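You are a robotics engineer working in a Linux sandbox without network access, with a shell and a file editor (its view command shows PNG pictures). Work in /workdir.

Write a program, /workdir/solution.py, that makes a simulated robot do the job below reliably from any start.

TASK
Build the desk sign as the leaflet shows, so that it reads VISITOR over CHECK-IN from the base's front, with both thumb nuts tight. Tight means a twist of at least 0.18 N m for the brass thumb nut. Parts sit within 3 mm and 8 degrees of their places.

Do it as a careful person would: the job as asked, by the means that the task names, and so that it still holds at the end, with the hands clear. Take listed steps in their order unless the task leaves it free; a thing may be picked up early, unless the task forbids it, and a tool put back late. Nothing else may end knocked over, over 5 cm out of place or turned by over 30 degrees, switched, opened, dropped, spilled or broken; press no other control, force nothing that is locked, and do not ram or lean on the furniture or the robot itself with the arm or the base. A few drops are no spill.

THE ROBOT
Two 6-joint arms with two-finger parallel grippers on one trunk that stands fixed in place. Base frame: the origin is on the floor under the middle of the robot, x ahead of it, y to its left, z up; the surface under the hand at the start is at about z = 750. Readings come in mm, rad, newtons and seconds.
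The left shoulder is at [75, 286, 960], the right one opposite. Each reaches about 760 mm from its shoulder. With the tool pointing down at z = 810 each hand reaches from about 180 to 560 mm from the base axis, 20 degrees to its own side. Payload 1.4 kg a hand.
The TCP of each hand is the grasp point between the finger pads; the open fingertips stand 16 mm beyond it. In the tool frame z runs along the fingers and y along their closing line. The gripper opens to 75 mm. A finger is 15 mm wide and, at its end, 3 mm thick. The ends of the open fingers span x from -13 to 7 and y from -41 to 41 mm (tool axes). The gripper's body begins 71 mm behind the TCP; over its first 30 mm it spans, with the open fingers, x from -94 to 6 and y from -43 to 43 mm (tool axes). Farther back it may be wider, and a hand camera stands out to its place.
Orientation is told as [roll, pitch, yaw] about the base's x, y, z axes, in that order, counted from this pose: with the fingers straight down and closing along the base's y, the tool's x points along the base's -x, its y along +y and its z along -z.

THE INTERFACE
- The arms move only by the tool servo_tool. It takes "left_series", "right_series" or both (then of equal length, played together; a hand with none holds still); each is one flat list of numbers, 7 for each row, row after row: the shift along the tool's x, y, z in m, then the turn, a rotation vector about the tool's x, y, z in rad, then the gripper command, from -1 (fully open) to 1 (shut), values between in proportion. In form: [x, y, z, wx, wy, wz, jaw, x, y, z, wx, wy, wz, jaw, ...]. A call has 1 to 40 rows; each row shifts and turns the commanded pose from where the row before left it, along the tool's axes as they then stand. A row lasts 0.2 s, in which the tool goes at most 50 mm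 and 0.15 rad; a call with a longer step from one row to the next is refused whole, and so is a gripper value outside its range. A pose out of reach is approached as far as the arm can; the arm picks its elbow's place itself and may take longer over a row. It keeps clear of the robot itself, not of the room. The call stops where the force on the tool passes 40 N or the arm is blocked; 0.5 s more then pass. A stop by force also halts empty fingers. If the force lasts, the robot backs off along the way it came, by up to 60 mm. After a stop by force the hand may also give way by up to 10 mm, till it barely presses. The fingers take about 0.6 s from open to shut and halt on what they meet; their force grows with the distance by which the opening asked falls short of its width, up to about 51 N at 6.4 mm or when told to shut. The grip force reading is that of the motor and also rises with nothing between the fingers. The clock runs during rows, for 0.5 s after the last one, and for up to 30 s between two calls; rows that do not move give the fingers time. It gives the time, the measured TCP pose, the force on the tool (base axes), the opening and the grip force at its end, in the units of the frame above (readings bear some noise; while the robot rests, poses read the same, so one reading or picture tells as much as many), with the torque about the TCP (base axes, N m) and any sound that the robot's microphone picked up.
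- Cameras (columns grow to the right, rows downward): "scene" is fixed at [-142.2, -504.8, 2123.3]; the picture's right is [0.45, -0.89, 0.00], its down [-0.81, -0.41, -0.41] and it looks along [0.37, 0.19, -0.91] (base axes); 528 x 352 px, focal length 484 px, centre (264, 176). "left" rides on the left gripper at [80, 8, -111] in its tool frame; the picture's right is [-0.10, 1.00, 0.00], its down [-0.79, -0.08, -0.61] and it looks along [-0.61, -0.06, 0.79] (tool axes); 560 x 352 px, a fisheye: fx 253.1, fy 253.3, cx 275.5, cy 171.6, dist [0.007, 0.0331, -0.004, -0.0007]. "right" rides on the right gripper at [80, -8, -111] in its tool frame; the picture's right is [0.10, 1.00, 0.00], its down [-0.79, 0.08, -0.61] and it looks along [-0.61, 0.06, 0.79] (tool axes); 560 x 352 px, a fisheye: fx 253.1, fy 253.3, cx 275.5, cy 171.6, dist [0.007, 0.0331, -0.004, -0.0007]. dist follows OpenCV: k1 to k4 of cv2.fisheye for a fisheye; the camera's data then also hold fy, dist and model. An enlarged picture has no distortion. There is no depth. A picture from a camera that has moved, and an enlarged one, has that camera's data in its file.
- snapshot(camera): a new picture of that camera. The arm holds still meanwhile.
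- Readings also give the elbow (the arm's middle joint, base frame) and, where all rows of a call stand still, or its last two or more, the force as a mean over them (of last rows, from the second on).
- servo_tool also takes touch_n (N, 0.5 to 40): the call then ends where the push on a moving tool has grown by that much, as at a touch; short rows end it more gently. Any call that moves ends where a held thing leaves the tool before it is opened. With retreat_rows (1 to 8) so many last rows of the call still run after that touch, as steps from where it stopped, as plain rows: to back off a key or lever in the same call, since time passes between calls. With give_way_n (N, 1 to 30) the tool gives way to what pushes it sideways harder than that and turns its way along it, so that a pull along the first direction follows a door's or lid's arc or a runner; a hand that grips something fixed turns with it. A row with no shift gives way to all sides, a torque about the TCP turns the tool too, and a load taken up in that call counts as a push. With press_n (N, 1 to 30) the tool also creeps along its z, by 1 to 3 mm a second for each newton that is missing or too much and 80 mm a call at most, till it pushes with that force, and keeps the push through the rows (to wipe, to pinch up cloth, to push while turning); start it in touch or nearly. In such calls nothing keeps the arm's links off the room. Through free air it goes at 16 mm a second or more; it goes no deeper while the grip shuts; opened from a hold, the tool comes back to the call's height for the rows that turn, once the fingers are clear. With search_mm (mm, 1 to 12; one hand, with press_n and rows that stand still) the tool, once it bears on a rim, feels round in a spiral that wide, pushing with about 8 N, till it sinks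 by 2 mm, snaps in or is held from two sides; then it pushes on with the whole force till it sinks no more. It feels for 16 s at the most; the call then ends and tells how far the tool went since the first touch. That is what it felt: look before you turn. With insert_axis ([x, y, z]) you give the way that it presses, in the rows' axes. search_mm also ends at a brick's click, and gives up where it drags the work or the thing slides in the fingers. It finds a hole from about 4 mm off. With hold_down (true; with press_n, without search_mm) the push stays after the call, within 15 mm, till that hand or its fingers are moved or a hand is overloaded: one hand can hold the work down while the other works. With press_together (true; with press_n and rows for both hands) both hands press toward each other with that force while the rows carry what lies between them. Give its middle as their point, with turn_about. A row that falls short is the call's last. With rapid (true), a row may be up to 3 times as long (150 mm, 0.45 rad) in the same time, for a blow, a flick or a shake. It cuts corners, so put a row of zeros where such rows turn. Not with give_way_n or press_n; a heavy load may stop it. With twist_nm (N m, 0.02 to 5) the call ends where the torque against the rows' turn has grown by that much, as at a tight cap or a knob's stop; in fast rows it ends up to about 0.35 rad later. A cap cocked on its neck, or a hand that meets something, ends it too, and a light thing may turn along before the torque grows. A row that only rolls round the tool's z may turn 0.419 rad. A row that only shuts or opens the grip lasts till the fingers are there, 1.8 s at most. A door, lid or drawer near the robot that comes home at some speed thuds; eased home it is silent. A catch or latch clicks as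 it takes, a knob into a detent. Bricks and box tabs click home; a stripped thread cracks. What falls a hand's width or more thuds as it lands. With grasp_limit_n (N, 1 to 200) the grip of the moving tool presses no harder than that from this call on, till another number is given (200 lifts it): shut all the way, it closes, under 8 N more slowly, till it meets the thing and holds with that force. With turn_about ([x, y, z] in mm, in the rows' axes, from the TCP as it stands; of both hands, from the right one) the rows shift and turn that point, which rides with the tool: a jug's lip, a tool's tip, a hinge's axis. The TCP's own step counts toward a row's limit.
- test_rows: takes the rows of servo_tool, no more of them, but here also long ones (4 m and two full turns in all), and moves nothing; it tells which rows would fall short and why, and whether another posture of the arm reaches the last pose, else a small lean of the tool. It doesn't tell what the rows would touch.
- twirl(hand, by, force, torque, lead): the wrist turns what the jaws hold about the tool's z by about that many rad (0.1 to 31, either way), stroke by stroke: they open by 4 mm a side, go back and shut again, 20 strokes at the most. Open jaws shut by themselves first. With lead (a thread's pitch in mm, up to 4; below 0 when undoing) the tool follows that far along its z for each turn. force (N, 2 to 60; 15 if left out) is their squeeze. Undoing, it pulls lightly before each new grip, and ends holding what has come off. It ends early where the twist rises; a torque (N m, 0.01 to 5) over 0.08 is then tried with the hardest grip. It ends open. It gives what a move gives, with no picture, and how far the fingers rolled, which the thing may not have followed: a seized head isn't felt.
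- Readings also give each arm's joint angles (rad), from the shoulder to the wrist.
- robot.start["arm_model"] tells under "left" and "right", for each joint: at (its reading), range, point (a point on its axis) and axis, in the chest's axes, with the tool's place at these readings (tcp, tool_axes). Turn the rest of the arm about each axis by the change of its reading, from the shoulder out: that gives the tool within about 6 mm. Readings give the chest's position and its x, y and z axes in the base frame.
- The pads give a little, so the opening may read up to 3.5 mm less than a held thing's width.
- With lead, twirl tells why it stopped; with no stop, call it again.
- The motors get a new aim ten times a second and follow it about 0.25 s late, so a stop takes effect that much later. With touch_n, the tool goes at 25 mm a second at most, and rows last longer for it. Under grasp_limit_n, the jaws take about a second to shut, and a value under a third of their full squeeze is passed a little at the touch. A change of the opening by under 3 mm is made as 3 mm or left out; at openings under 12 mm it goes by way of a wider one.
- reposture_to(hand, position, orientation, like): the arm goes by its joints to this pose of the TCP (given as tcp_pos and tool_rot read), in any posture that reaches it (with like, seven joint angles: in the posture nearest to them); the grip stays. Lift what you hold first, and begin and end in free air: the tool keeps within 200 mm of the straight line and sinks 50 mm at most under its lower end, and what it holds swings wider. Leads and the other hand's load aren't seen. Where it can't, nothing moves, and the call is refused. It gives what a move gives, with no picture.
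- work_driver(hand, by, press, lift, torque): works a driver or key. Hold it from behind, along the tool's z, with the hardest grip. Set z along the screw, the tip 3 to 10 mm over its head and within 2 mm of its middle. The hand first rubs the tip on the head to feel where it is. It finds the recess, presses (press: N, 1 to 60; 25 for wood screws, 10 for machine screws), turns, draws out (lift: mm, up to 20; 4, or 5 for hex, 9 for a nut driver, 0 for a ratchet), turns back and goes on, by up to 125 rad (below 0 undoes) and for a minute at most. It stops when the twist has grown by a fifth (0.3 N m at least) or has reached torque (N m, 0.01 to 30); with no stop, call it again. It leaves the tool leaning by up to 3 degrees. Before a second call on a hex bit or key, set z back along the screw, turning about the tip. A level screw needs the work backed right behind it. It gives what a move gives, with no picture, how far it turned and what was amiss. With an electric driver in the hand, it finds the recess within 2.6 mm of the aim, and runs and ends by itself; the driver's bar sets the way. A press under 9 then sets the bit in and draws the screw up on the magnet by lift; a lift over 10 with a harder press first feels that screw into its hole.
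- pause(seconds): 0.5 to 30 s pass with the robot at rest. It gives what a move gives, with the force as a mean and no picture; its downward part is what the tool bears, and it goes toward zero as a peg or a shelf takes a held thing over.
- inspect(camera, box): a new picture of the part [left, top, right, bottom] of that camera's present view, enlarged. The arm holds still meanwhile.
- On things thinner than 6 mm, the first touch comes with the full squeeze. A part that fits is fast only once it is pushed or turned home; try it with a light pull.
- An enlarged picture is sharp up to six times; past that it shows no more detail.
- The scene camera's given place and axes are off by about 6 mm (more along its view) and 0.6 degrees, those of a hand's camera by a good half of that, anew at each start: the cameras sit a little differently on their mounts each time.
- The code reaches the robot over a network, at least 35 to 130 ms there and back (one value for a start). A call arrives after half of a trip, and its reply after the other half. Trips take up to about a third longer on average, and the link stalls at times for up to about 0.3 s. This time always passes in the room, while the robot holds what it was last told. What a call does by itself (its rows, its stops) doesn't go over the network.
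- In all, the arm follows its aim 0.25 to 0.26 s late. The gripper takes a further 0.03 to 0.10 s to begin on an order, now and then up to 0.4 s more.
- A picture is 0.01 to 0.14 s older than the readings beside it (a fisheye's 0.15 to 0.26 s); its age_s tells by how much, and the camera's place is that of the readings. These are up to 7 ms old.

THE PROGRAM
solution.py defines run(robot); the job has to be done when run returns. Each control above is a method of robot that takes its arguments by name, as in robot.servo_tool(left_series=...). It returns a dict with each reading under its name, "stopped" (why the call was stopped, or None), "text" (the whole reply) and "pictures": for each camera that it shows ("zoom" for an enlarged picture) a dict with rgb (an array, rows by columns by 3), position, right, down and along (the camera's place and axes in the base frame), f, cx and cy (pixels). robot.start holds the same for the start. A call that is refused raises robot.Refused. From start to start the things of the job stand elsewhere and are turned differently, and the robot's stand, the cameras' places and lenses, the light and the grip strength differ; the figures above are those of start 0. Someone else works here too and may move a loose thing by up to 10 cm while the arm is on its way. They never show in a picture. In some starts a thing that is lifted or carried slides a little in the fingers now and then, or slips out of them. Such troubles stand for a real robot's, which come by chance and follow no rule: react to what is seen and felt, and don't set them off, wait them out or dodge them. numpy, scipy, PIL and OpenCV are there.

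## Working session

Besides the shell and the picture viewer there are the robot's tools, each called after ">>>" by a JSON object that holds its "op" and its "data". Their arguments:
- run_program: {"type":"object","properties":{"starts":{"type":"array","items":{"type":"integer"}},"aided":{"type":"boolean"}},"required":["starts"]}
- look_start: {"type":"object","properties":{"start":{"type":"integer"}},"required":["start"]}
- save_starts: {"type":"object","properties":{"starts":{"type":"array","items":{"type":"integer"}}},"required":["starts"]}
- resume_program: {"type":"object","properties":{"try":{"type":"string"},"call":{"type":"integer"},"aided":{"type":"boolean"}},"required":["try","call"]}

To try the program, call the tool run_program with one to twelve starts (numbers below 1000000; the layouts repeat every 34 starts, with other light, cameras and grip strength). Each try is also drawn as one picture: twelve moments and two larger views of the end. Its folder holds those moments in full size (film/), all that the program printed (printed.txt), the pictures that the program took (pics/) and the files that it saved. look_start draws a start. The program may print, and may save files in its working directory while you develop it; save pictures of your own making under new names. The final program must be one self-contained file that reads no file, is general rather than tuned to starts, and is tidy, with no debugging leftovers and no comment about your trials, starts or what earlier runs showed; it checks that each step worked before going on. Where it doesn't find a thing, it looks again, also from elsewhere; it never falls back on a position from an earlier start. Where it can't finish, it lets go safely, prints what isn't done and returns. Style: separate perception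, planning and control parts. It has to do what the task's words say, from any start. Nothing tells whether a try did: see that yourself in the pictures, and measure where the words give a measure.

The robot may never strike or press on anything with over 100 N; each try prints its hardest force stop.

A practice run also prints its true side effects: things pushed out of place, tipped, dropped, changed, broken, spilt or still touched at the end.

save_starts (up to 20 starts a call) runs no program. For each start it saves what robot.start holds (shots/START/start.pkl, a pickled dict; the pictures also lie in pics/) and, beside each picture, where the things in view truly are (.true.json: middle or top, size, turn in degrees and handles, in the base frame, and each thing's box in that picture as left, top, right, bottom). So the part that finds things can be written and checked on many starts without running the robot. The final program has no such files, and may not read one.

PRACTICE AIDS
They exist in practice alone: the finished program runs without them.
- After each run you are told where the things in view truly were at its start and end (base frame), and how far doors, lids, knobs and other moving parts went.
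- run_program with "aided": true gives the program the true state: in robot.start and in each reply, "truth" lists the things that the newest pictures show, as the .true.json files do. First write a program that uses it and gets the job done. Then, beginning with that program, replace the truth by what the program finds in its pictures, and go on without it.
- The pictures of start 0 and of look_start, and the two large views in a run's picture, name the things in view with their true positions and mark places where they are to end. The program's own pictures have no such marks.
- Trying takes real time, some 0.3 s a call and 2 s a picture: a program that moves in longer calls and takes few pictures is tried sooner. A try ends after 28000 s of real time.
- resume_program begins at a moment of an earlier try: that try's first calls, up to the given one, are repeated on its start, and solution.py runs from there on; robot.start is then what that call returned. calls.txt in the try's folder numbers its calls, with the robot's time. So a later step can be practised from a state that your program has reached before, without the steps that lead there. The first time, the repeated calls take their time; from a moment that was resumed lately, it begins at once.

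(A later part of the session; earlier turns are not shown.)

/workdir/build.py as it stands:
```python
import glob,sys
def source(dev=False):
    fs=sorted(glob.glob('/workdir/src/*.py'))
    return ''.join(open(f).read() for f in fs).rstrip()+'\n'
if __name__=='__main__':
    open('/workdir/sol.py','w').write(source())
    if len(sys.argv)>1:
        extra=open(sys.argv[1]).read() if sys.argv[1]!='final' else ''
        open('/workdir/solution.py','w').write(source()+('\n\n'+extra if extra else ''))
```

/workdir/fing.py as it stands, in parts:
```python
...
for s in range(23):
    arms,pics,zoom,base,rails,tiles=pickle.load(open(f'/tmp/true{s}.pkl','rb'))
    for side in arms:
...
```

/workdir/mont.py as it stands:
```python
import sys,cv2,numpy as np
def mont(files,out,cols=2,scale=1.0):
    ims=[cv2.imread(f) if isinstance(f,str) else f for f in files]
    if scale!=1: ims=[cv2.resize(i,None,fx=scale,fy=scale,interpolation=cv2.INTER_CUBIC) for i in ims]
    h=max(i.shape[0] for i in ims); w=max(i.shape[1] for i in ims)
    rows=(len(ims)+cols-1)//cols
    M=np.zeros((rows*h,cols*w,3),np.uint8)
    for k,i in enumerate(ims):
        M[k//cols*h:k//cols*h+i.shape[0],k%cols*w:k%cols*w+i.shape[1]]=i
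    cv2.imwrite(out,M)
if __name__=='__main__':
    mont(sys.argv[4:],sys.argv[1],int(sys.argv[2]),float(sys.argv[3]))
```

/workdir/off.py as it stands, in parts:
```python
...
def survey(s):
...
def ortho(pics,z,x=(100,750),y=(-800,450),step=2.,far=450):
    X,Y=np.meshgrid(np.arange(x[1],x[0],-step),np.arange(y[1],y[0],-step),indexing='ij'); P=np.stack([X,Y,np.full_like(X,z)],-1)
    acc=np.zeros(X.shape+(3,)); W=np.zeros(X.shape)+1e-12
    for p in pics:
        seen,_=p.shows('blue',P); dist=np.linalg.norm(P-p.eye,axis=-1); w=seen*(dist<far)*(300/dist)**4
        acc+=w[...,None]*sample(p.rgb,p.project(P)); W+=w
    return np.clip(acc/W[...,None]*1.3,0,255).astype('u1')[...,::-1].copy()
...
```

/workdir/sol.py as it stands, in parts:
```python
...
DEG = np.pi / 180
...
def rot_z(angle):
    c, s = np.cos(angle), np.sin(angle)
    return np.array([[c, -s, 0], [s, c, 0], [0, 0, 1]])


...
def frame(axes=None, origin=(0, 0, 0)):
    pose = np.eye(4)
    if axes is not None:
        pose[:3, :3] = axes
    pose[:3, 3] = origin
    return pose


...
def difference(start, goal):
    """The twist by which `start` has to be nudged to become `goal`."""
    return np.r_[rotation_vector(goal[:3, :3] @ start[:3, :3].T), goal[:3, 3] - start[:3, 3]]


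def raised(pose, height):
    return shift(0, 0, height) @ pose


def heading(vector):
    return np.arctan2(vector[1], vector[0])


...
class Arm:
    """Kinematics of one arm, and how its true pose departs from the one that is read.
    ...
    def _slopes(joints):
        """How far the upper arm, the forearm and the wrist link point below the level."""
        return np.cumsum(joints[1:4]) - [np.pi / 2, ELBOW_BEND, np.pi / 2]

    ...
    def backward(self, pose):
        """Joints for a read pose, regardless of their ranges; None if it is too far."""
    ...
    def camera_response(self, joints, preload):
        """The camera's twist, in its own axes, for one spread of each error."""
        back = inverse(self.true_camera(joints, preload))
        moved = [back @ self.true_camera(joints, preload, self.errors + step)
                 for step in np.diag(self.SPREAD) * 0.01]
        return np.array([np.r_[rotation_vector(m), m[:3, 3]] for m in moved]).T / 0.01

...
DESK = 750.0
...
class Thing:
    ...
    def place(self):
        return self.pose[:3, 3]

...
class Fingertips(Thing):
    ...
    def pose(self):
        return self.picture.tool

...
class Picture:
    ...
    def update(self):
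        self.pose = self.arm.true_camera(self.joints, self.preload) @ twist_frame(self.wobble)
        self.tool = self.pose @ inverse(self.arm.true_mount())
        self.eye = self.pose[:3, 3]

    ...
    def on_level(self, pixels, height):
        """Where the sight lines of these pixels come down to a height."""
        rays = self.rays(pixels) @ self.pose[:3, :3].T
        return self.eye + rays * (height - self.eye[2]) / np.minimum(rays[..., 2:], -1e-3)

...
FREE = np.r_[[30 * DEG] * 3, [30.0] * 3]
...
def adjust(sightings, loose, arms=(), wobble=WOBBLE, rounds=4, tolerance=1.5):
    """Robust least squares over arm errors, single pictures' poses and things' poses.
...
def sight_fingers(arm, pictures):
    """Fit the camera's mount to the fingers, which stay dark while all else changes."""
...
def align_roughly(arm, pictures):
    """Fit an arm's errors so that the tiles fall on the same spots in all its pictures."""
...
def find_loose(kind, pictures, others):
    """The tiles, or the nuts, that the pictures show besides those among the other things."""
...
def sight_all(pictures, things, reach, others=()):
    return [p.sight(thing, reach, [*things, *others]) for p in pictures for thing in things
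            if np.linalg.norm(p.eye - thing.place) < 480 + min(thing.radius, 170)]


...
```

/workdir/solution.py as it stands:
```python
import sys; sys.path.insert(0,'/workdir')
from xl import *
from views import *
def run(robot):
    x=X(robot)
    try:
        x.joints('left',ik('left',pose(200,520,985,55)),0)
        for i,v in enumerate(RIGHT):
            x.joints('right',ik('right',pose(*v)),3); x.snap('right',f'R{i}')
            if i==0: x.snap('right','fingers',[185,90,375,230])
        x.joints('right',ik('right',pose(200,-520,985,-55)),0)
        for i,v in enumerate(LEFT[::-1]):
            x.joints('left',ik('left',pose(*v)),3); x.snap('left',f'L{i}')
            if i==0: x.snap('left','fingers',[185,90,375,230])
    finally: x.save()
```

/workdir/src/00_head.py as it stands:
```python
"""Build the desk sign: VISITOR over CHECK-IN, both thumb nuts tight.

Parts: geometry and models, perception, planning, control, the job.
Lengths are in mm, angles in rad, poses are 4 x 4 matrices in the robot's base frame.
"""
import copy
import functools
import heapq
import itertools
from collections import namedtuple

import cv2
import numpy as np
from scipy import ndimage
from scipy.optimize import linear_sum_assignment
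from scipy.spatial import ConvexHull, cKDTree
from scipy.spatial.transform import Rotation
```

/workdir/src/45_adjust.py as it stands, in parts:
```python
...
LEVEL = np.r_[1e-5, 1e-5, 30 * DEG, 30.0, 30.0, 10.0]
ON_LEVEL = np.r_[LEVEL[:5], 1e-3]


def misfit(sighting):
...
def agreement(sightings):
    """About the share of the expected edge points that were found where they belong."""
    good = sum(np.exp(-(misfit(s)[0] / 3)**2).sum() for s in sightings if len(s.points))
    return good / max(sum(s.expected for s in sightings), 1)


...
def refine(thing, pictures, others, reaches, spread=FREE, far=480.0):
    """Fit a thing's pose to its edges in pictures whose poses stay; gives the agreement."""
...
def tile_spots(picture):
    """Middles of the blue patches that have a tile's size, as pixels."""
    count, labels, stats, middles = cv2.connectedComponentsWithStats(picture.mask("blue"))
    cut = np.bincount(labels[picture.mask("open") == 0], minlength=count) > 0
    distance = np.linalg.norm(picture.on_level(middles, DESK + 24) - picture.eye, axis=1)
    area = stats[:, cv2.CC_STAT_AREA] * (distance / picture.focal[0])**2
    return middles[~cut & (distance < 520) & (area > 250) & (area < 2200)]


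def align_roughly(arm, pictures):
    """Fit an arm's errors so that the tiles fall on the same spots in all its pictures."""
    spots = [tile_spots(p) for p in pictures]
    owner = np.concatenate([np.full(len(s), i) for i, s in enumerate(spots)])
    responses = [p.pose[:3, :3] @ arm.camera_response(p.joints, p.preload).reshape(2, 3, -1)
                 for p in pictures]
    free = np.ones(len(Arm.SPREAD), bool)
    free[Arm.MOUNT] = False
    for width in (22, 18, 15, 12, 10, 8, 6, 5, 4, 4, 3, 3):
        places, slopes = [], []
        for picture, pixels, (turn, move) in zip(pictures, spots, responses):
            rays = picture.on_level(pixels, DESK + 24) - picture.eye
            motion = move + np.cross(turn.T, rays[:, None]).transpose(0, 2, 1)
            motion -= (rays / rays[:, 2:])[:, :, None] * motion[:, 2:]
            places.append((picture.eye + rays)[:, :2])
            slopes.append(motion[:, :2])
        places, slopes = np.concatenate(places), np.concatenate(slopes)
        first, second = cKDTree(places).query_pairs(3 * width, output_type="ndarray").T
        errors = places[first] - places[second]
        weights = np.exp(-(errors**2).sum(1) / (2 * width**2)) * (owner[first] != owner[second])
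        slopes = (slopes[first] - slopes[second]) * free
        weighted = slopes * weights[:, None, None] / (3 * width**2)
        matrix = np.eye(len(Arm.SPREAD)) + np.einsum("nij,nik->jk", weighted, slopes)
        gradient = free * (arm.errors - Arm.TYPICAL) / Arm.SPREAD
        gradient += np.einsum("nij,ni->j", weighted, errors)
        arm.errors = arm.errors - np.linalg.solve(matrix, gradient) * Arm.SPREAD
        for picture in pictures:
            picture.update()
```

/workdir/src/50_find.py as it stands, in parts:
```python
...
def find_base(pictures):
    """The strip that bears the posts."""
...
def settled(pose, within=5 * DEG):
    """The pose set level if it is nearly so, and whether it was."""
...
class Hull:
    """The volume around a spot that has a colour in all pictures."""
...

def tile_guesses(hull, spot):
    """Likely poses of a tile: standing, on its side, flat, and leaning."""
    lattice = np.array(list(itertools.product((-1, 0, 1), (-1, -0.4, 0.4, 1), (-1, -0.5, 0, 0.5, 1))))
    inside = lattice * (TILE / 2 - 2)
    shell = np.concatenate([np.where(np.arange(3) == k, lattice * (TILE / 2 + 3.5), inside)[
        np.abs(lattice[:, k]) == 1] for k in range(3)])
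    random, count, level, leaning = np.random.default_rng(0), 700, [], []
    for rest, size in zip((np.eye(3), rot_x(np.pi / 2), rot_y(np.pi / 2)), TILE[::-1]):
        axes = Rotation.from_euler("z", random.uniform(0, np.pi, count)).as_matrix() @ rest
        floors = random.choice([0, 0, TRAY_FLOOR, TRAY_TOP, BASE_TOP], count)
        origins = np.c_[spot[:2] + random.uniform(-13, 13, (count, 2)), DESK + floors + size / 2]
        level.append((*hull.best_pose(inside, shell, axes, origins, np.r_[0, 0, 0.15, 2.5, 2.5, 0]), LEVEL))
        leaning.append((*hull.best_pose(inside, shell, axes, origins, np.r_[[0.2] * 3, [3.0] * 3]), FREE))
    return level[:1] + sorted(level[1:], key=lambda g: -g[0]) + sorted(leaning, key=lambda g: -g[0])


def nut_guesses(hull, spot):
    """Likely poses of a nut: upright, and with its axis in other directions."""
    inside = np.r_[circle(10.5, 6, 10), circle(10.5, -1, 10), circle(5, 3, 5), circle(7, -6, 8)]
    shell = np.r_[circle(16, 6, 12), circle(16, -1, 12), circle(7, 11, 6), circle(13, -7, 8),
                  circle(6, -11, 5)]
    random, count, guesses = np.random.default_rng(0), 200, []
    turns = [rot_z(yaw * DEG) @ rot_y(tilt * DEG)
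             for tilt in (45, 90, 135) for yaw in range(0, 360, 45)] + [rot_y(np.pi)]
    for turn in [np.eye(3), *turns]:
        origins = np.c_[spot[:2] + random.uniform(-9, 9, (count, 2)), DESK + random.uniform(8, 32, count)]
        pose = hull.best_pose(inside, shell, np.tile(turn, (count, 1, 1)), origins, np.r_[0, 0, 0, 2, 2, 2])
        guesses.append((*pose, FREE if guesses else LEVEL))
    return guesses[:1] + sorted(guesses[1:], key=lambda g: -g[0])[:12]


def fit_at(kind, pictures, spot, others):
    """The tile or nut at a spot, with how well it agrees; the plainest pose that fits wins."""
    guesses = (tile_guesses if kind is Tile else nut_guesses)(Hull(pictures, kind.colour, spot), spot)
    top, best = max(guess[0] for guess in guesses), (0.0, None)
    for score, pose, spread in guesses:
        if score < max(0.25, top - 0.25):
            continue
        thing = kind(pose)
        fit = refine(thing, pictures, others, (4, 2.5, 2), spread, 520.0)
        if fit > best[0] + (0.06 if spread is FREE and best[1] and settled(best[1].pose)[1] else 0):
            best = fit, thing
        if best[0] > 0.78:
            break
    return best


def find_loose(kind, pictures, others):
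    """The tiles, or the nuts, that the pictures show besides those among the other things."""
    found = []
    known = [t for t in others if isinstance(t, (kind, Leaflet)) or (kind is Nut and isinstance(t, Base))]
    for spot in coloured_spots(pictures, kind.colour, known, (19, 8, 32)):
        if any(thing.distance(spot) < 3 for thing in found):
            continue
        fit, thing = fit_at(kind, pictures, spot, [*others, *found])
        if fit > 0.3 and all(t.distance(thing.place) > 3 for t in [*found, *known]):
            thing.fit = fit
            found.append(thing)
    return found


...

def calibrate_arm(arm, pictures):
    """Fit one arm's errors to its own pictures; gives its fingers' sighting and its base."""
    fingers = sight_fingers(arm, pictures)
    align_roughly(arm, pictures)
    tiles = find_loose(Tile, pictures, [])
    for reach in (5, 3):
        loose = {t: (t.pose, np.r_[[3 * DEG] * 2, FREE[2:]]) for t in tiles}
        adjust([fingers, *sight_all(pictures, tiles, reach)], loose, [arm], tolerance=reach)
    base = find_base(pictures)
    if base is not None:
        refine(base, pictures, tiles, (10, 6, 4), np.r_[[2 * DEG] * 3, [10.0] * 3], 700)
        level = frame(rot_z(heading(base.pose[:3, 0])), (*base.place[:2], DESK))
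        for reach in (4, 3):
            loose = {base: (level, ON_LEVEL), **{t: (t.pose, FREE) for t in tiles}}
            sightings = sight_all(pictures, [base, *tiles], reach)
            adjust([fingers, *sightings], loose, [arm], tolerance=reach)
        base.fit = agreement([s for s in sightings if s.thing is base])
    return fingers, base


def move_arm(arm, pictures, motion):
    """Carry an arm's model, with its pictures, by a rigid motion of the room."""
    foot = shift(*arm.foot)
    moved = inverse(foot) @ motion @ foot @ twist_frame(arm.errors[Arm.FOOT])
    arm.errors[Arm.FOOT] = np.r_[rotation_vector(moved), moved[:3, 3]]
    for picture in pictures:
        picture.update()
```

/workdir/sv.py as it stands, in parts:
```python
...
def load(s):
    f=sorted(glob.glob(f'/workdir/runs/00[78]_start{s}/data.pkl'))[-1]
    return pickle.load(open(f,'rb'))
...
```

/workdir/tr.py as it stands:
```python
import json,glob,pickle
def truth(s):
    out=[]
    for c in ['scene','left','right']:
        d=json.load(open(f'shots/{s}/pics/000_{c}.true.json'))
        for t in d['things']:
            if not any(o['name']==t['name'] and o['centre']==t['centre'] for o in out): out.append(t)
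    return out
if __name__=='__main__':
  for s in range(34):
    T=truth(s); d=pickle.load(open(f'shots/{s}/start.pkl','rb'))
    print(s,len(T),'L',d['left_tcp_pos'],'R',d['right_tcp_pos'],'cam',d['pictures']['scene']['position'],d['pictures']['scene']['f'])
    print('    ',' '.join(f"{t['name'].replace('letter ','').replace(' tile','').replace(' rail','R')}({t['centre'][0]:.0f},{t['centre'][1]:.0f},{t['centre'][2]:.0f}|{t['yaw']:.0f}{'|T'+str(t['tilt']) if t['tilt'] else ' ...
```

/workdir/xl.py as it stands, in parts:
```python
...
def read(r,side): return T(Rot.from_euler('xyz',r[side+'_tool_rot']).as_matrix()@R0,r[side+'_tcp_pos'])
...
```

```bash
cd /workdir && cat > t2.py <<'EOF'
from off import *
for s in map(int,sys.argv[1:]):
    arms,pics,zoom=survey(s)
    TR=pickle.load(open(f'/tmp/true{s}.pkl','rb'))
    for k in ('right','left'):
        arm,pictures=arms[k],pics[k]
        def rep(t):
            d=np.array([difference(q.pose,p.pose) for p,q in zip(pictures,TR[1][k])]); d[:,:3]/=DEG
            print('  ',t,d.mean(0),d.std(0))
        print(s,k); rep('raw')
        fingers = sight_fingers(arm, pictures); rep('fing'); align_roughly(arm, pictures); rep('rough')
        tiles = find_loose(Tile, pictures, [])
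        print('  ',len(tiles),np.array([t.fit for t in tiles]),np.array([t.place[2] for t in tiles]).round())
        for reach in (5, 3):
            loose = {t: (t.pose, np.r_[[3 * DEG] * 2, FREE[2:]]) for t in tiles}
            adjust([fingers, *sight_all(pictures, tiles, reach)], loose, [arm], tolerance=reach); rep('adj')
EOF
(NB=1 python t2.py 7 11 > /tmp/a.txt 2>&1 & NB=1 python t2.py 15 22 > /tmp/b.txt 2>&1; wait); cat /tmp/a.txt /tmp/b.txt
```

```text
7 right
   raw [-1.12 -1.   -0.19 -3.01  2.33 -1.54] [1.37 0.73 0.12 0.93 2.38 3.31]
   fing [-1.09 -1.04 -0.16 -2.76  2.39 -2.39] [1.43 0.7  0.12 0.94 2.55 3.33]
   rough [ 0.35  2.09  0.12 -2.22  2.6  -7.22] [0.46 0.24 0.08 1.22 2.26 4.04]
   14 [0.69 0.45 0.46 0.32 0.62 0.63 0.68 0.46 0.69 0.48 0.71 0.39 0.62 0.46] [772. 770. 768. 770. 770. 771. 765. 763. 769. 777. 763. 775. 772. 769.]
   adj [  0.31   1.43   0.14  -2.19  -0.27 -17.71] [0.3  0.34 0.11 1.37 2.73 2.74]
   adj [  0.2    1.66   0.06   1.01  -1.96 -24.37] [0.27 0.28 0.11 1.37 2.19 3.14]
7 left
   raw [ 1.23 -0.8  -1.5  -2.29 -3.71  2.65] [0.49 0.8  0.27 2.04 2.52 3.51]
   fing [ 1.28 -0.69 -1.31  0.35 -3.47 -3.89] [0.36 0.79 0.27 4.22 2.07 3.6 ]
   rough [-0.53  0.77 -0.74  2.08 -7.29 -8.18] [0.27 0.48 0.27 3.3  1.67 3.73]
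   8 [0.71 0.72 0.55 0.48 0.84 0.68 0.4  0.64] [763. 768. 770. 770. 769. 770. 773. 766.]
   adj [ -0.37   0.64  -1.2    6.45 -11.48 -16.26] [0.35 0.63 0.33 4.44 2.45 3.93]
   adj [ -0.32   0.93  -1.47   8.65 -14.18 -21.78] [0.35 0.66 0.33 5.01 2.66 3.78]
11 right
   raw [-2.07  1.04 -0.58  3.69  4.58 -1.75] [0.53 1.65 0.31 3.86 3.78 5.14]
   fing [-2.08  1.07 -0.53  3.17  3.92 -1.96] [0.54 1.65 0.31 2.31 1.94 5.12]
   rough [ 0.04  1.9   0.22  7.41  5.77 -5.02] [0.29 0.21 0.1  2.76 2.48 3.57]
   9 [0.76 0.47 0.56 0.44 0.36 0.47 0.42 0.68 0.41] [772. 767. 768. 774. 771. 763. 771. 769. 771.]
   adj [  0.16   1.04   0.97   5.83   4.25 -29.74] [0.46 0.45 0.12 4.5  3.07 2.61]
   adj [  0.14   1.36   0.87   8.71   3.64 -39.36] [0.48 0.45 0.1  3.51 3.6  2.68]
11 left
   raw [-0.21  1.05 -0.83  5.04  0.63 -4.91] [0.34 0.48 0.12 1.19 1.62 1.83]
   fing [-0.32  1.08 -0.9   4.53  0.93 -3.21] [0.29 0.27 0.12 1.07 1.22 1.82]
   rough [-0.13  2.01 -0.11 10.93 -2.84 -8.89] [0.39 0.24 0.11 1.44 1.28 3.3 ]
   8 [0.75 0.68 0.59 0.48 0.36 0.42 0.39 0.43] [770. 771. 768. 766. 762. 762. 769. 765.]
   adj [ -0.31   0.72  -0.32   9.13  -2.43 -10.91] [0.09 0.2  0.06 1.31 1.61 1.83]
   adj [-0.25  0.42 -0.27  9.83 -2.9  -9.06] [0.16 0.15 0.06 0.99 1.13 1.31]
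15 right
   raw [ 0.53 -1.84 -1.   -5.24 -3.31 -3.58] [1.94 0.7  0.18 1.52 3.68 2.34]
   fing [ 0.62 -1.82 -1.07 -5.14 -2.42 -2.01] [1.95 0.73 0.18 2.18 4.47 2.41]
   rough [  0.56   2.19   0.18  -8.01  -4.32 -11.79] [0.95 0.35 0.1  1.18 2.58 4.77]
   10 [0.57 0.65 0.51 0.45 0.45 0.48 0.39 0.62 0.37 0.46] [756. 771. 767. 767. 766. 770. 770. 774. 771. 772.]
   adj [ -0.07   2.1    1.07  -6.67   3.44 -26.61] [0.32 0.23 0.08 3.88 2.61 3.82]
   adj [ -0.12   2.27   1.49  -5.17   7.97 -29.22] [0.28 0.22 0.09 5.39 2.96 4.04]
15 left
   raw [ 0.22  3.03 -1.49  7.32  0.56  2.63] [0.86 0.49 0.13 2.69 4.1  3.42]
   fing [ 0.09  3.07 -1.5   7.58  0.55 -3.22] [0.82 0.28 0.13 2.77 3.68 3.37]
   rough [-0.03  0.6   0.19 10.15  0.05 -6.24] [0.14 0.23 0.15 1.67 2.03 1.15]
   8 [0.8  0.9  0.75 0.44 0.78 0.37 0.45 0.56] [772. 768. 770. 779. 771. 779. 777. 776.]
   adj [  0.49   1.72   0.27  18.97  -5.05 -18.41] [0.39 0.25 0.11 0.95 1.38 3.13]
   adj [  0.49   1.81  -0.2   17.19  -6.93 -23.61] [0.43 0.25 0.08 0.88 1.19 3.33]
22 right
   raw [-0.94  2.21  1.2   7.21  3.89 -2.8 ] [1.11 0.79 0.18 2.56 3.02 3.22]
   fing [-0.92  2.21  1.26  7.36  3.92 -2.54] [1.11 0.78 0.18 2.65 2.82 3.24]
   rough [ 0.69  1.82  0.13 14.89  3.8  -8.51] [0.57 0.18 0.08 1.1  2.85 4.27]
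   12 [0.76 0.8  0.41 0.82 0.46 0.44 0.64 0.44 0.66 0.36 0.52 0.48] [771. 770. 764. 763. 764. 767. 770. 761. 770. 772. 785. 790.]
   adj [ -0.02   1.07   0.77  13.77   4.18 -12.37] [0.4  0.35 0.11 2.4  4.44 2.35]
   adj [  0.05   0.95   0.86  13.8    5.08 -14.52] [0.33 0.29 0.11 2.71 3.54 2.26]
22 left
   raw [-1.16 -1.67 -2.37 -1.44 -2.03 -6.82] [1.02 0.45 0.13 4.7  4.31 2.14]
   fing [-1.2  -1.66 -2.29 -2.39 -2.14 -3.78] [1.03 0.45 0.13 3.51 3.06 2.14]
   rough [  0.13   1.1    0.41 -10.64  -0.6   -9.86] [0.14 0.29 0.13 2.51 2.7  1.74]
   8 [0.69 0.62 0.72 0.7  0.71 0.59 0.61 0.49] [771. 769. 767. 768. 766. 772. 770. 773.]
   adj [ -0.15   1.89   0.58  -0.68  -2.54 -25.11] [0.44 0.34 0.2  2.38 1.76 3.24]
   adj [ -0.08   2.42   0.42   2.3   -5.14 -34.52] [0.45 0.32 0.16 2.23 1.82 4.33]
```

```bash
cd /workdir && python - <<'EOF'
import re
p='src/45_adjust.py'; s=open(p).read()
a=s.index('def align_roughly')
s=s[:a]+'''def align_roughly(arm, pictures):
    """Fit an arm's errors so that the tiles fall on the same spots in all its pictures."""
    spots = [tile_spots(p) for p in pictures]
    owner = np.concatenate([np.full(len(s), i) for i, s in enumerate(spots)])
    responses = [p.pose[:3, :3] @ arm.camera_response(p.joints, p.preload).reshape(2, 3, -1)
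                 for p in pictures]
    free = np.ones(len(Arm.SPREAD), bool)
    free[Arm.MOUNT] = False
    rise = np.zeros(len(owner))
    for width in (22, 18, 15, 12, 10, 8, 6, 5, 4, 4, 3, 3):
        places, slopes, leans = [], [], []
        for picture, pixels, (turn, move) in zip(pictures, spots, responses):
            rays = picture.on_level(pixels, SPOT_HEIGHT) - picture.eye
            motion = move + np.cross(turn.T, rays[:, None]).transpose(0, 2, 1)
            motion -= (rays / rays[:, 2:])[:, :, None] * motion[:, 2:]
            places.append((picture.eye + rays)[:, :2])
            slopes.append(motion[:, :2] * free)
            leans.append(SPOT_SPREAD * rays[:, :2] / rays[:, 2:])
        places, slopes, leans = map(np.concatenate, (places, slopes, leans))
        lifted = places + leans * rise[:, None]
        first, second = cKDTree(lifted).query_pairs(3 * width, output_type="ndarray").T
        weights = np.exp(-((lifted[first] - lifted[second])**2).sum(1) / (2 * width**2))
        weights *= owner[first] != owner[second]
        links = coo_matrix((weights > 0.3, (first, second)), (len(owner),) * 2).toarray()
        count, group = connected_components(links, directed=False)
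        slopes = np.concatenate([slopes, leans[:, :, None] * np.eye(count)[group][:, None]], axis=2)
        slopes = slopes[first] - slopes[second]
        weighted = (slopes * weights[:, None, None] / (3 * width**2)).reshape(-1, slopes.shape[2]).T
        matrix = np.eye(len(weighted)) + weighted @ slopes.reshape(-1, len(weighted))
        gradient = np.r_[free * (arm.errors - Arm.TYPICAL) / Arm.SPREAD, np.zeros(count)]
        step = -np.linalg.solve(matrix, gradient + weighted @ (places[first] - places[second]).ravel())
        arm.errors = arm.errors + step[:len(free)] * Arm.SPREAD
        rise = step[len(free):][group]
        for picture in pictures:
            picture.update()
'''
s=s.replace('picture.on_level(middles, DESK + 24)','picture.on_level(middles, SPOT_HEIGHT)')
s=s.replace('ON_LEVEL = np.r_[LEVEL[:5], 1e-3]\n','ON_LEVEL = np.r_[LEVEL[:5], 1e-3]\nSPOT_HEIGHT, SPOT_SPREAD = DESK + 28, 6.0\n')
open(p,'w').write(s)
p='src/00_head.py'; s=open(p).read()
s=s.replace('from scipy.spatial import','from scipy.sparse import coo_matrix\nfrom scipy.sparse.csgraph import connected_components\nfrom scipy.spatial import')
open(p,'w').write(s)
EOF
python build.py
cat > t2.py <<'EOF'
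from off import *
for s in map(int,sys.argv[1:]):
    arms,pics,zoom=survey(s)
    TR=pickle.load(open(f'/tmp/true{s}.pkl','rb'))
    for k in ('right','left'):
        arm,pictures=arms[k],pics[k]
        def rep(t):
            d=np.array([difference(q.pose,p.pose) for p,q in zip(pictures,TR[1][k])]); d[:,:3]/=DEG
            print(s,k,t,d.mean(0).round(1),d.std(0).round(1))
        fingers = sight_fingers(arm, pictures); align_roughly(arm, pictures); rep('rough')
EOF
(NB=1 python t2.py 7 11 0 1 2 3 > /tmp/a.txt 2>&1 & NB=1 python t2.py 15 22 9 17 16 18 > /tmp/b.txt 2>&1; wait); cat /tmp/a.txt /tmp/b.txt
```

```text
7 right rough [-0.2  0.9  0.1 -6.1  3.9 -2.3] [0.1 0.2 0.1 1.1 0.9 1.8]
7 left rough [-0.7  0.6 -0.6  2.1 -6.6 -6.3] [0.2 0.5 0.3 3.1 1.7 3.9]
11 right rough [ 0.   1.3  0.3  5.9  6.  -3. ] [0.2 0.3 0.1 2.9 2.2 2.7]
11 left rough [-0.3  1.1 -0.   7.9 -1.6 -4.7] [0.2 0.2 0.1 1.  0.5 1.9]
0 right rough [-0.1  0.8 -0.4 -0.6 -3.2 -2.7] [0.2 0.2 0.1 1.5 1.3 2.8]
0 left rough [-0.5  1.3 -0.7 16.8 -4.6 -2.4] [0.2 0.1 0.1 0.9 1.  2.2]
1 right rough [-0.2  1.1 -0.4  5.7 -0.  -3.4] [0.2 0.2 0.1 1.2 1.  2.1]
1 left rough [-0.4  1.  -0.4  4.7 -3.9 -3.5] [0.2 0.2 0.1 1.  1.  2.1]
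2 right rough [ 0.1  1.  -0.2 28.9 -3.1 -1.1] [0.2 0.2 0.1 0.7 1.7 2.4]
2 left rough [-0.2  0.5  0.1 -6.7 -2.5 -0.4] [0.1 0.2 0.1 1.1 0.7 1.3]
3 right rough [ 0.   0.7 -0.7 10.7 -6.6  0.4] [0.3 0.2 0.1 2.7 2.6 1.4]
3 left rough [-0.   0.4  0.1 -3.   0.9 -4.2] [0.2 0.1 0.1 1.7 1.7 1.1]
15 right rough [ 0.1  2.1  0.6 -8.6 -1.3 -5.2] [0.5 0.2 0.1 2.4 1.7 3.6]
15 left rough [ 0.3  1.3  0.4 12.  -0.3 -6.6] [0.2 0.2 0.1 2.  1.8 2. ]
22 right rough [ 0.2  0.9  0.4 12.   5.7 -2. ] [0.2 0.1 0.1 1.5 1.6 1.9]
22 left rough [-0.1  1.4  0.3 -9.7 -0.4 -6.8] [0.2 0.3 0.1 2.3 2.5 2.3]
9 right rough [-0.3  1.3 -0.5  3.   0.7 -2.7] [0.2 0.3 0.1 1.7 1.2 2.8]
9 left rough [-0.6  0.6 -0.6 -4.9 -5.2 -2.3] [0.1 0.1 0.1 1.3 0.9 2. ]
17 right rough [ 0.1  1.5  0.5  5.7  5.1 -4.7] [0.3 0.3 0.1 2.  1.5 2.9]
17 left rough [ -0.1   1.5   1.  -18.3   2.2  -7. ] [0.1 0.3 0.1 3.8 3.1 2.4]
16 right rough [-0.   0.9  0.4 20.2  2.7 -2.7] [0.2 0.3 0.1 1.8 1.1 1.8]
16 left rough [-0.   1.6  1.1 13.7  6.1 -3.1] [0.2 0.1 0.1 2.8 1.8 2.5]
18 right rough [ 0.1  0.9 -0.7 14.2 -4.9 -2.8] [0.3 0.2 0.1 1.9 1.3 1.6]
18 left rough [-0.5  0.8  0.1  4.6 -6.4 -3.9] [0.3 0.2 0.1 0.6 0.8 2.3]
```

```bash
cd /workdir && python - <<'EOF'
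p='src/50_find.py'; s=open(p).read()
a=s.index('def calibrate_arm'); b=s.index('def move_arm')
s=s[:a]+'''def calibrate_arm(arm, pictures):
    """Fit one arm's errors to its own pictures; gives its fingers' sighting and its base."""
    def standing(tile):
        return raised(settled(tile.pose)[0], SPOT_HEIGHT - 2 - tile.place[2]), UPRIGHT

    fingers = sight_fingers(arm, pictures)
    align_roughly(arm, pictures)
    tiles = [t for t in find_loose(Tile, pictures, [], plain=True) if t.fit > 0.4]
    for reach in (5, 4, 3):
        sightings = sight_all(pictures, tiles, reach)
        adjust([fingers, *sightings], {t: standing(t) for t in tiles}, [arm], tolerance=reach)
        tiles = [t for t in tiles if agreement([s for s in sightings if s.thing is t]) > 0.4]
    base = find_base(pictures)
    if base is not None:
        refine(base, pictures, tiles, (10, 6, 4), np.r_[[2 * DEG] * 3, [10.0] * 3], 700)
        level = frame(rot_z(heading(base.pose[:3, 0])), (*base.place[:2], DESK))
        for reach in (4, 3):
            loose = {base: (level, ON_LEVEL), **{t: standing(t) for t in tiles}}
            sightings = sight_all(pictures, [base, *tiles], reach)
            adjust([fingers, *sightings], loose, [arm], tolerance=reach)
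        base.fit = agreement([s for s in sightings if s.thing is base])
    return fingers, base


'''+s[b:]
s=s.replace('''def fit_at(kind, pictures, spot, others):
    """The tile or nut at a spot, with how well it agrees; the plainest pose that fits wins."""
    guesses = (tile_guesses if kind is Tile else nut_guesses)(Hull(pictures, kind.colour, spot), spot)
''','''def fit_at(kind, pictures, spot, others, plain=False):
    """The tile or nut at a spot, with how well it agrees; the plainest pose that fits wins."""
    guess = tile_guesses if kind is Tile else nut_guesses
    guesses = guess(Hull(pictures, kind.colour, spot), spot, plain)
''')
s=s.replace('def tile_guesses(hull, spot):','def tile_guesses(hull, spot, plain):').replace('def nut_guesses(hull, spot):','def nut_guesses(hull, spot, plain):')
s=s.replace('''np.r_[0, 0, 0.15, 2.5, 2.5, 0]), LEVEL))
''','''np.r_[0, 0, 0.15, 2.5, 2.5, 0]), LEVEL))
        if plain:
            break
''')
s=s.replace('for turn in [np.eye(3), *turns]:','for turn in [np.eye(3), *turns * (not plain)]:')
s=s.replace('def find_loose(kind, pictures, others):','def find_loose(kind, pictures, others, plain=False):').replace('fit_at(kind, pictures, spot, [*others, *found])','fit_at(kind, pictures, spot, [*others, *found], plain)')
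open(p,'w').write(s)
p='src/45_adjust.py'; s=open(p).read()
s=s.replace('SPOT_HEIGHT, SPOT','UPRIGHT = np.r_[0.3 * DEG, 0.3 * DEG, 30 * DEG, 30.0, 30.0, 3.0]\nSPOT_HEIGHT, SPOT',1)
open(p,'w').write(s)
EOF
python build.py && (NB=1 python t1.py 7 9 11 2 13 4 0 3 > /tmp/a.txt 2>&1 & NB=1 python t1.py 15 17 22 18 20 14 16 21 > /tmp/b.txt 2>&1; wait); cat /tmp/a.txt /tmp/b.txt
```

```text
7 base [0.85, 0.73] 0.82 rails [(0, 0.78, 764), (1, 0.79, 764)] 15 [0.72 0.72] miss 0 err 2.4 1.5 tilt [] nuts [(0.87, 770, 0), (0.73, 775, 156)] [(32, -284, 0), (40, 314, -1), (210, 30, 1)] 0.48
9 base [0.82, 0.77] 0.81 rails [(0, 0.75, 764), (1, 0.86, 764)] 15 [0.42 0.71] miss 0 err 14.0 19.3 tilt [90, 79] nuts [(0.82, 771, 0), (0.79, 771, 0)] [(31, -283, -4), (37, 309, 1), (227, 12, -3)] 0.53
11 base [0.78, 0.83] 0.8 rails [(0, 0.71, 764), (1, 0.78, 763)] 15 [0.62 0.63] miss 0 err 4.0 0.5 tilt [] nuts [(0.65, 771, 0), (0.74, 771, 0)] [(36, 306, 0), (45, -298, 0), (237, 6, -7)] 0.46
2 base [0.86, 0.76] 0.84 rails [(0, 0.87, 764), (1, 0.86, 764)] 15 [0.76 0.78] miss 5 err 1.5 0.4 tilt [] nuts [(0.79, 771, 0), (0.84, 771, 0)] [(56, 292, -2), (35, -307, -7), (243, 23, -8)] 0.48
13 base [0.84, 0.79] 0.83 rails [(0, 0.81, 764), (1, 0.85, 764)] 15 [0.68 0.74] miss 3 err 1.8 0.2 tilt [] nuts [(0.84, 771, 0), (0.85, 771, 0)] [(67, 289, -2), (43, -314, -2), (216, -1, 0)] 0.46
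4 base [0.87, 0.71] 0.83 rails [(0, 0.85, 764), (1, 0.86, 764)] 15 [0.76 0.76] miss 0 err 2.2 0.8 tilt [] nuts [(0.8, 771, 0), (0.79, 771, 0)] [(42, -303, -1), (48, 301, -1), (232, 21, 1)] 0.47
0 base [0.83, 0.78] 0.82 rails [(0, 0.79, 764), (1, 0.88, 764)] 15 [0.71 0.71] miss 0 err 2.7 0.7 tilt [] nuts [(0.83, 771, 0), (0.82, 771, 0)] [(50, -286, 1), (34, 307, 1), (235, 17, 7)] 0.48
3 base [0.86, 0.81] 0.85 rails [(0, 0.88, 764), (1, 0.84, 764)] 15 [0.73 0.79] miss 0 err 2.7 0.9 tilt [] nuts [(0.89, 771, 0), (0.6, 760, 0)] [(37, -292, -3), (50, 296, 0), (233, -1, -7)] 0.55
15 base [0.82, 0.81] 0.81 rails [(0, 0.73, 764), (1, 0.84, 764)] 15 [0.62 0.62] miss 0 err 2.3 0.6 tilt [90] nuts [(0.76, 771, 0), (0.66, 771, 0)] [(39, -295, 0), (31, 307, 2), (225, 8, -5)] 0.48
17 base [0.84, 0.75] 0.81 rails [(0, 0.86, 764), (1, 0.87, 764)] 15 [0.71 0.71] miss 0 err 2.7 0.7 tilt [] nuts [(0.78, 771, 0), (0.8, 759, 47)] [(53, 300, -1), (40, -312, -2), (208, 12, -5)] 0.48
22 base [0.85, 0.83] 0.85 rails [(0, 0.78, 764), (1, 0.8, 764)] 15 [0.61 0.68] miss 0 err 8.4 3.1 tilt [23] nuts [(0.86, 771, 0), (0.74, 771, 0)] [(42, -302, -1), (47, 302, -1), (201, -5, -1)] 0.42
18 base [0.84, 0.82] 0.84 rails [(0, 0.85, 764), (1, 0.83, 764)] 15 [0.75 0.75] miss 0 err 2.7 1.0 tilt [] nuts [(0.87, 771, 0), (0.85, 771, 0)] [(41, -305, 0), (46, 297, 0), (227, 9, -1)] 0.52
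20 base [0.85, 0.75] 0.82 rails [(0, 0.85, 764), (1, 0.88, 764)] 15 [0.52 0.74] miss 0 err 6.8 8.9 tilt [90] nuts [(0.85, 771, 0), (0.67, 762, 87)] [(41, -307, 0), (49, 297, 0), (216, -11, -1)] 0.51
14 base [0.86, 0.8] 0.86 rails [(0, 0.8, 764), (1, 0.9, 764)] 16 [0.18 0.67] miss 1 err 6.7 16.3 tilt [27] nuts [(0.78, 774, 140), (0.87, 771, 0)] [(46, -295, 2), (27, 309, 2), (219, 45, 0)] 0.49
16 base [0.83, 0.75] 0.8 rails [(0, 0.81, 764), (1, 0.86, 764)] 15 [0.59 0.64] miss 0 err 3.4 0.5 tilt [] nuts [(0.68, 761, 0), (0.79, 758, 0)] [(43, -305, 0), (44, 299, 0), (219, 8, 6)] 0.5
21 base [0.79, 0.79] 0.79 rails [(0, 0.8, 764), (1, 0.76, 764)] 15 [0.61 0.67] miss 0 err 2.5 0.9 tilt [] nuts [(0.83, 771, 0), (0.58, 762, 59)] [(43, 303, -1), (43, -301, -1), (242, 12, -6)] 0.49
```

```bash
cd /workdir && cat > t2.py <<'EOF'
from off import *
for s in (2,13,16,0):
    d=pickle.load(open(f'shots/{s}/start.pkl','rb')); print(s,d['chest position'],d['chest axes'])
    TR=pickle.load(open(f'/tmp/true{s}.pkl','rb')); C=pickle.load(open(f'/tmp/cal{s}.pkl','rb'))
    for k in ('right','left'):
        for A in (TR[0],C['arms']): print('  ',k,(A[k].errors/Arm.SPREAD)[:25].round(1))
    print(C['base'].place,TR[3].place,C['stand'].place)
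EOF
NB=1 python t2.py
```

```text
2 [-0.2, 0.1, 960.0] [[1.0, -0.0002, 0.0], [0.0002, 1.0, 0.0], [0.0, 0.0, 1.0]]
   right [ 0.1  0.1 -0.7 -2.1 -0.3 -0.8  0.5 -1.1  0.  -4.1  0.5 -1.  -0.7  0.5 -0.4  1.4  0.1 -1.7  0.   0.1  0.6 -0.2 -0.   0.1 -1.5]
   right [ 1.   0.  -0.5 -2.3 -0.2 -1.   0.5 -1.   0.3 -0.7 -0.2 -0.1 -0.6  0.1  0.6  1.8 -0.8 -1.2  0.3  0.1 -0.1  0.1  0.9  0.  -2. ]
   left [ 0.1  0.3 -0.1  0.9 -1.   2.   0.3 -1.3  0.   1.1  0.5 -0.  -1.7 -0.6 -0.1  0.4  0.9  0.2  0.4  0.1  0.1 -0.   0.4  0.2 -0.6]
   left [ 1.1  0.1 -0.1  1.1 -1.   2.   0.5 -0.8  0.3  1.1  0.1  0.  -1.7 -0.2 -0.1 -0.   0.3  0.5  0.9 -0.  -0.1 -0.1  0.1  0.2 -0.8]
[ 378.39 -242.08  750.  ] [ 359.67 -250.3   750.05] [14.1  -3.88 -0.  ]
13 [-0.0, 0.1, 960.0] [[1.0, -0.0002, 0.0], [0.0002, 1.0, 0.0], [0.0, 0.0, 1.0]]
   right [ 0.2  0.  -0.4 -2.6  0.   1.4 -0.2 -0.3  0.  -4.5 -0.9 -0.4  1.5  0.6  0.9 -0.1  1.2 -1.6 -0.2  0.1  0.4 -0.   0.2 -0.1 -0.8]
   right [ 1.  -0.  -0.3 -2.7  0.1  1.4 -0.2 -0.3  0.3 -1.1 -0.9  0.4  1.2  1.   0.9 -0.2 -0.4 -0.9  0.1  0.  -0.8  0.   1.5 -0.2 -1.1]
   left [-0.2  0.4  0.2  0.7  0.9  0.1  0.5 -1.9 -0.1  1.1 -0.5  0.3  0.3  0.1  0.4 -0.7 -1.6 -0.2 -0.1  0.2  0.6  0.1 -0.1  0.2 -0.2]
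   left [ 0.7  0.4 -0.4  1.4  0.9  0.3  0.4 -1.9  0.2  1.2 -0.1 -0.5  0.3  1.1 -0.6 -1.7 -1.8  0.4 -0.3  0.1  0.5 -0.1  0.7  0.2 -0.8]
[ 374.98 -139.29  750.  ] [ 359.31 -150.26  750.08] [13.78 -0.45 -0.  ]
16 [0.2, -0.0, 959.9] [[1.0, -0.0002, 0.0], [0.0002, 1.0, 0.0], [0.0, 0.0, 1.0]]
   right [-0.3  0.1 -0.4 -1.6  1.2 -1.6 -0.  -1.1 -0.1 -3.  -0.2 -0.4 -0.5 -1.3 -1.1 -0.8  2.7 -2.1  0.3  0.1  0.5 -0.1  0.3  0.4 -0.9]
   right [-0.2  0.2 -0.5 -1.6  1.2 -1.7 -0.4 -1.1 -0.1  0.2  0.1  0.  -0.9 -1.8  0.2 -0.8  1.8 -1.7  0.4  0.2 -0.7 -0.1  1.4  0.3 -1. ]
   left [-0.1  0.3 -0.4 -1.3  0.7  2.3  0.5 -1.8 -0.  -2.6 -0.7  0.3  0.3 -0.7  0.5 -1.1  1.9  1.1 -0.2  0.1  0.3 -0.2  0.5  0.2 -1.4]
   left [ 0.   0.4 -0.6 -1.1  0.7  2.3  0.3 -1.7  0.   0.2 -0.3 -0.3 -0.2  0.2 -0.1 -1.7  2.8  0.8 -0.1  0.1  1.  -0.3  0.   0.1 -0.5]
[379.43 -96.97 750.  ] [ 359.76 -100.18  750.04] [21.85  1.71 -0.  ]
0 [0.2, -0.0, 960.0] [[1.0, -0.0002, 0.0], [0.0002, 1.0, 0.0], [0.0, 0.0, 1.0]]
   right [ 0.2  0.2 -0.   0.5 -0.8 -0.5  0.3 -1.8  0.1  0.4  0.3 -0.8  1.8  0.3  0.2 -0.1  0.2 -0.5  0.6  0.   0.1 -0.1  0.2  1.2 -0.5]
   right [-0.4  0.3 -0.1  0.4 -0.9 -0.5  0.2 -1.9 -0.1  0.3 -0.1 -0.1  1.7  0.6  0.5 -0.2 -0.9  0.1  0.6  0.2 -0.4  0.1  0.2  1.2 -0.6]
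   left [ 0.3  0.2 -0.4 -1.5 -0.8 -1.6  0.6 -1.5  0.1 -3.1  0.5 -0.2  0.1  0.7  0.3 -0.4 -0.5  0.2  0.2  0.1  0.1 -0.2  0.3  0.2 -1. ]
   left [-0.3  0.2 -0.7 -1.2 -0.8 -1.6  0.8 -1.2 -0.1 -0.4  0.4 -0.5 -0.2  0.8  1.1 -0.9 -0.6  0.2  0.3  0.   0.2 -0.3  0.   0.5 -1.3]
[ 312.36 -258.44  750.  ] [ 309.9  -250.43  750.84] [11.23  0.8  -0.  ]
```

```bash
cd /workdir && cat > t2.py <<'EOF'
from off import *
np.set_printoptions(precision=1)
for s in (0,1,2,3,7,11):
    d=sv.load(s)
    for side in ('right','left'):
        arm=Arm(side,np.eye(4)); L=[(arm.backward(c),arm.backward(xl.read(r,side)),r) for k,c,r in d['log'] if k==side]
        C=np.array([l[0] for l in L]); Q=np.array([l[1] for l in L]); ok=np.array([True]*len(L))
        if side=='right': C,Q=C[:-1],Q[:-1]
        lag=(C-Q)[1:]*1000; mv=np.diff(C,axis=0)
        if s==0:
            for l,m,q in zip(lag,mv,Q[1:]): print('   ',l,(m*1000).round(),np.cos(arm._slopes(q)))
        out=[]
        for j in range(6):
            k=abs(mv[:,j])>.06
            A=np.c_[np.ones(k.sum()),np.sign(mv[k,j])]; x=np.linalg.lstsq(A,lag[k,j],rcond=None)[0]
            out.append(f'{x[0]:5.1f} {x[1]:4.1f} ({(lag[k,j]-A@x).std():.1f})')
        print(s,side[0],' | '.join(out))
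EOF
NB=1 python t2.py; ls runs; cat runs/008_start22/calls.txt | head -8; cat runs/008_start22/calls.txt | tail -3
```

```text
    [ -0.5  22.5 -27.1 -10.2 -11.    9.1] [ 628.  125. -114. -142.  -48.  101.] [0.1 1.  0.1]
    [ -8.6  13.9 -12.6 -19.6  16.2  14.8] [-523.   47.   -8. -166.   92. 1057.] [0.2 1.  0.2]
    [ -4.4  16.6 -17.1   5.9  -6.7  11.1] [-554.  151. -188.  296.  -43.  225.] [0.3 1.  0. ]
    [ -7.3 -15.1  14.7   5.8  13.6  -7.7] [-479. -458.  483.   60.  153. -573.] [-0.1  1.  -0.1]
    [  8.4  18.2 -27.6  -6.8 -13.6  16.7] [  22.  435. -439. -252. -115.  293.] [0.3 1.  0.2]
    [ -7.4 -25.   15.3   8.2 -10.5 -15.7] [ -349.  -128.    99.   113.   -26. -1487.] [0.2 1.  0.1]
    [  7.4  19.  -19.1   9.3 -13.9  -9.6] [   50.   343.  -466.   209.   -12. -1434.] [0.5 1.  0. ]
    [ -2.5  14.9 -12.5 -16.1 -11.8   4.6] [ 552.   62.  -60. -210.  -92.    9.] [0.6 1.  0.2]
    [ -6.  -14.1   6.7   5.3  11.7  -7.6] [-172. -757.  942.   77.  258. -332.] [-0.1  1.  -0.1]
    [  0.5  17.8 -22.1  -0.5 -12.1  11.5] [ 696.  515. -519.  -51. -166.  351.] [ 0.4  1.  -0. ]
    [  2.1 -17.8  11.7  -8.   17.7   9.9] [ 369. -261.  330. -180.  331.  300.] [0.1 1.  0.1]
    [  8.7  -7.4  12.6  11.4 -15.9  -9.2] [ 278. -581.  404.   92. -576.  -49.] [-0.4  1.   0.2]
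0 r  -2.6  4.2 (2.9) |   1.2 17.0 (4.2) |  -4.4 16.6 (4.5) |  -2.1 10.1 (3.8) |   0.7 14.1 (2.0) |   1.0 11.2 (2.9)
    [-12.9 -13.5  12.5   9.6  10.3   6.2] [-930. -315.  304.   11.    0.  379.] [-0.2  1.   0. ]
    [  5.8 -13.9  15.4 -11.3   3.4   7.3] [ 201.  -41.   71.  -31.    0. 1336.] [-0.2  1.  -0. ]
    [ -5.5  14.7 -18.    0.1  12.5 -15.7] [-375.  722. -777.   58.  175. -201.] [ 0.5  1.  -0. ]
    [ -2.8 -20.7   7.6 -10.2  -6.4 -14.2] [-334.  -72.  123. -326. -332. -466.] [0.4 1.  0.2]
    [ -6.2  -7.6   1.7  17.4   8.  -12.9] [-359. -317.  404.  185.  157. -489.] [0.1 1.  0. ]
    [  5.8  18.8 -21.5  12.  -10.8 -16.5] [   63.   289.  -450.    81.  -155. -1078.] [0.4 1.  0.1]
    [  9.2  16.4  12.4 -14.3   5.9 -13. ] [ 181.   12.   32. -163.   90. -779.] [0.4 1.  0.2]
    [  7.4 -11.8  19.7   7.3   8.  -17.5] [ 140. -516.  533.  183.   65. -465.] [-0.1  1.   0. ]
    [  6.7  11.2 -10.7 -19.4   5.4  -9.6] [ 304.  363. -334. -200.   34.  -42.] [0.2 1.  0.2]
0 l   0.1  6.9 (2.7) |   0.8 14.2 (4.1) |  -2.7 14.0 (5.7) |  -1.2 13.4 (4.0) |   0.0  8.6 (2.4) |  -4.1 10.8 (1.5)
1 r  -1.4  3.4 (3.5) |  -0.1 17.8 (5.2) |  -3.1 18.3 (4.7) |  -2.0  8.7 (4.9) |   0.7 12.5 (2.6) |  -0.6 13.2 (2.6)
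1 l   2.7  7.1 (3.1) |  -0.5 16.8 (3.4) |   0.0 15.2 (4.1) |  -5.7 10.5 (4.0) |  -0.6 10.5 (1.0) |   2.3 15.3 (3.0)
2 r  -2.4  4.4 (4.8) |   2.6 10.9 (6.9) |  -2.0 14.9 (6.7) |  -0.3  8.8 (6.4) |   0.6 13.7 (1.6) |  -1.9 13.1 (4.0)
2 l  -1.1  4.6 (3.9) |  -1.2 21.2 (7.6) |   0.5 22.4 (6.4) |  -7.4 10.4 (6.3) |   0.3 12.5 (2.4) |  -0.5 11.3 (2.2)
3 r  -0.3  3.5 (6.4) |   1.8 14.6 (6.0) |  -3.1 13.8 (6.9) |  -1.3 13.3 (4.6) |  -1.3 13.4 (1.7) |   0.2  8.5 (5.3)
3 l  -1.1  2.8 (3.8) |   1.9 16.4 (4.2) |  -3.6 15.3 (8.1) |  -1.9  8.2 (3.6) |   0.3 12.2 (1.9) |  -1.5 10.5 (4.7)
7 r   0.1  3.3 (3.3) |  -1.0 16.1 (4.1) |   0.7 16.9 (2.1) |  -3.1  9.8 (3.0) |  -1.7 12.0 (1.9) |   1.0 10.5 (2.0)
7 l   0.4  3.7 (2.5) |   0.7 16.4 (5.6) |  -2.8 15.2 (3.7) |  -2.2 10.7 (2.9) |  -0.0 13.2 (2.0) |   0.5 10.2 (1.9)
11 r   0.7  3.1 (4.4) |  -0.3 15.5 (5.9) |   1.6 16.5 (7.4) |  -2.9  9.5 (5.5) |  -0.3 13.0 (3.0) |   2.9 10.8 (3.7)
11 l   0.1  0.9 (2.9) |  -0.9 15.3 (4.9) |  -1.1 15.2 (4.9) |  -2.4  9.8 (2.9) |   1.9  9.0 (1.1) |  -1.0 11.9 (5.0)
003_start0
004_start0
005_start3
005_start5
006_start12
006_start5
007_start0
007_start1
007_start10
007_start11
007_start2
007_start3
007_start4
007_start5
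007_start6
007_start7
007_start8
007_start9
008_start12
008_start13
008_start14
008_start15
008_start16
008_start17
008_start18
008_start19
008_start20
008_start21
008_start22
1 2.7 s servo_tool
2 5.1 s servo_tool
3 5.3 s snapshot
4 5.4 s inspect
5 7.6 s servo_tool
6 7.7 s snapshot
7 11.4 s servo_tool
8 11.5 s snapshot
46 65.4 s snapshot
47 67.6 s servo_tool
48 67.8 s snapshot
```

```bash
cd /workdir && cat > t2.py <<'EOF'
from off import *
ims=[]
for s in (0,15):
    C=pickle.load(open(f'/tmp/cal{s}.pkl','rb')); ims.append(ortho(C['pics']['left']+C['pics']['right'],756,step=1.6,far=600))
cv2.imwrite('v/a.png',np.vstack(ims))
EOF
NB=1 python t2.py
```

```text
(no output)
```

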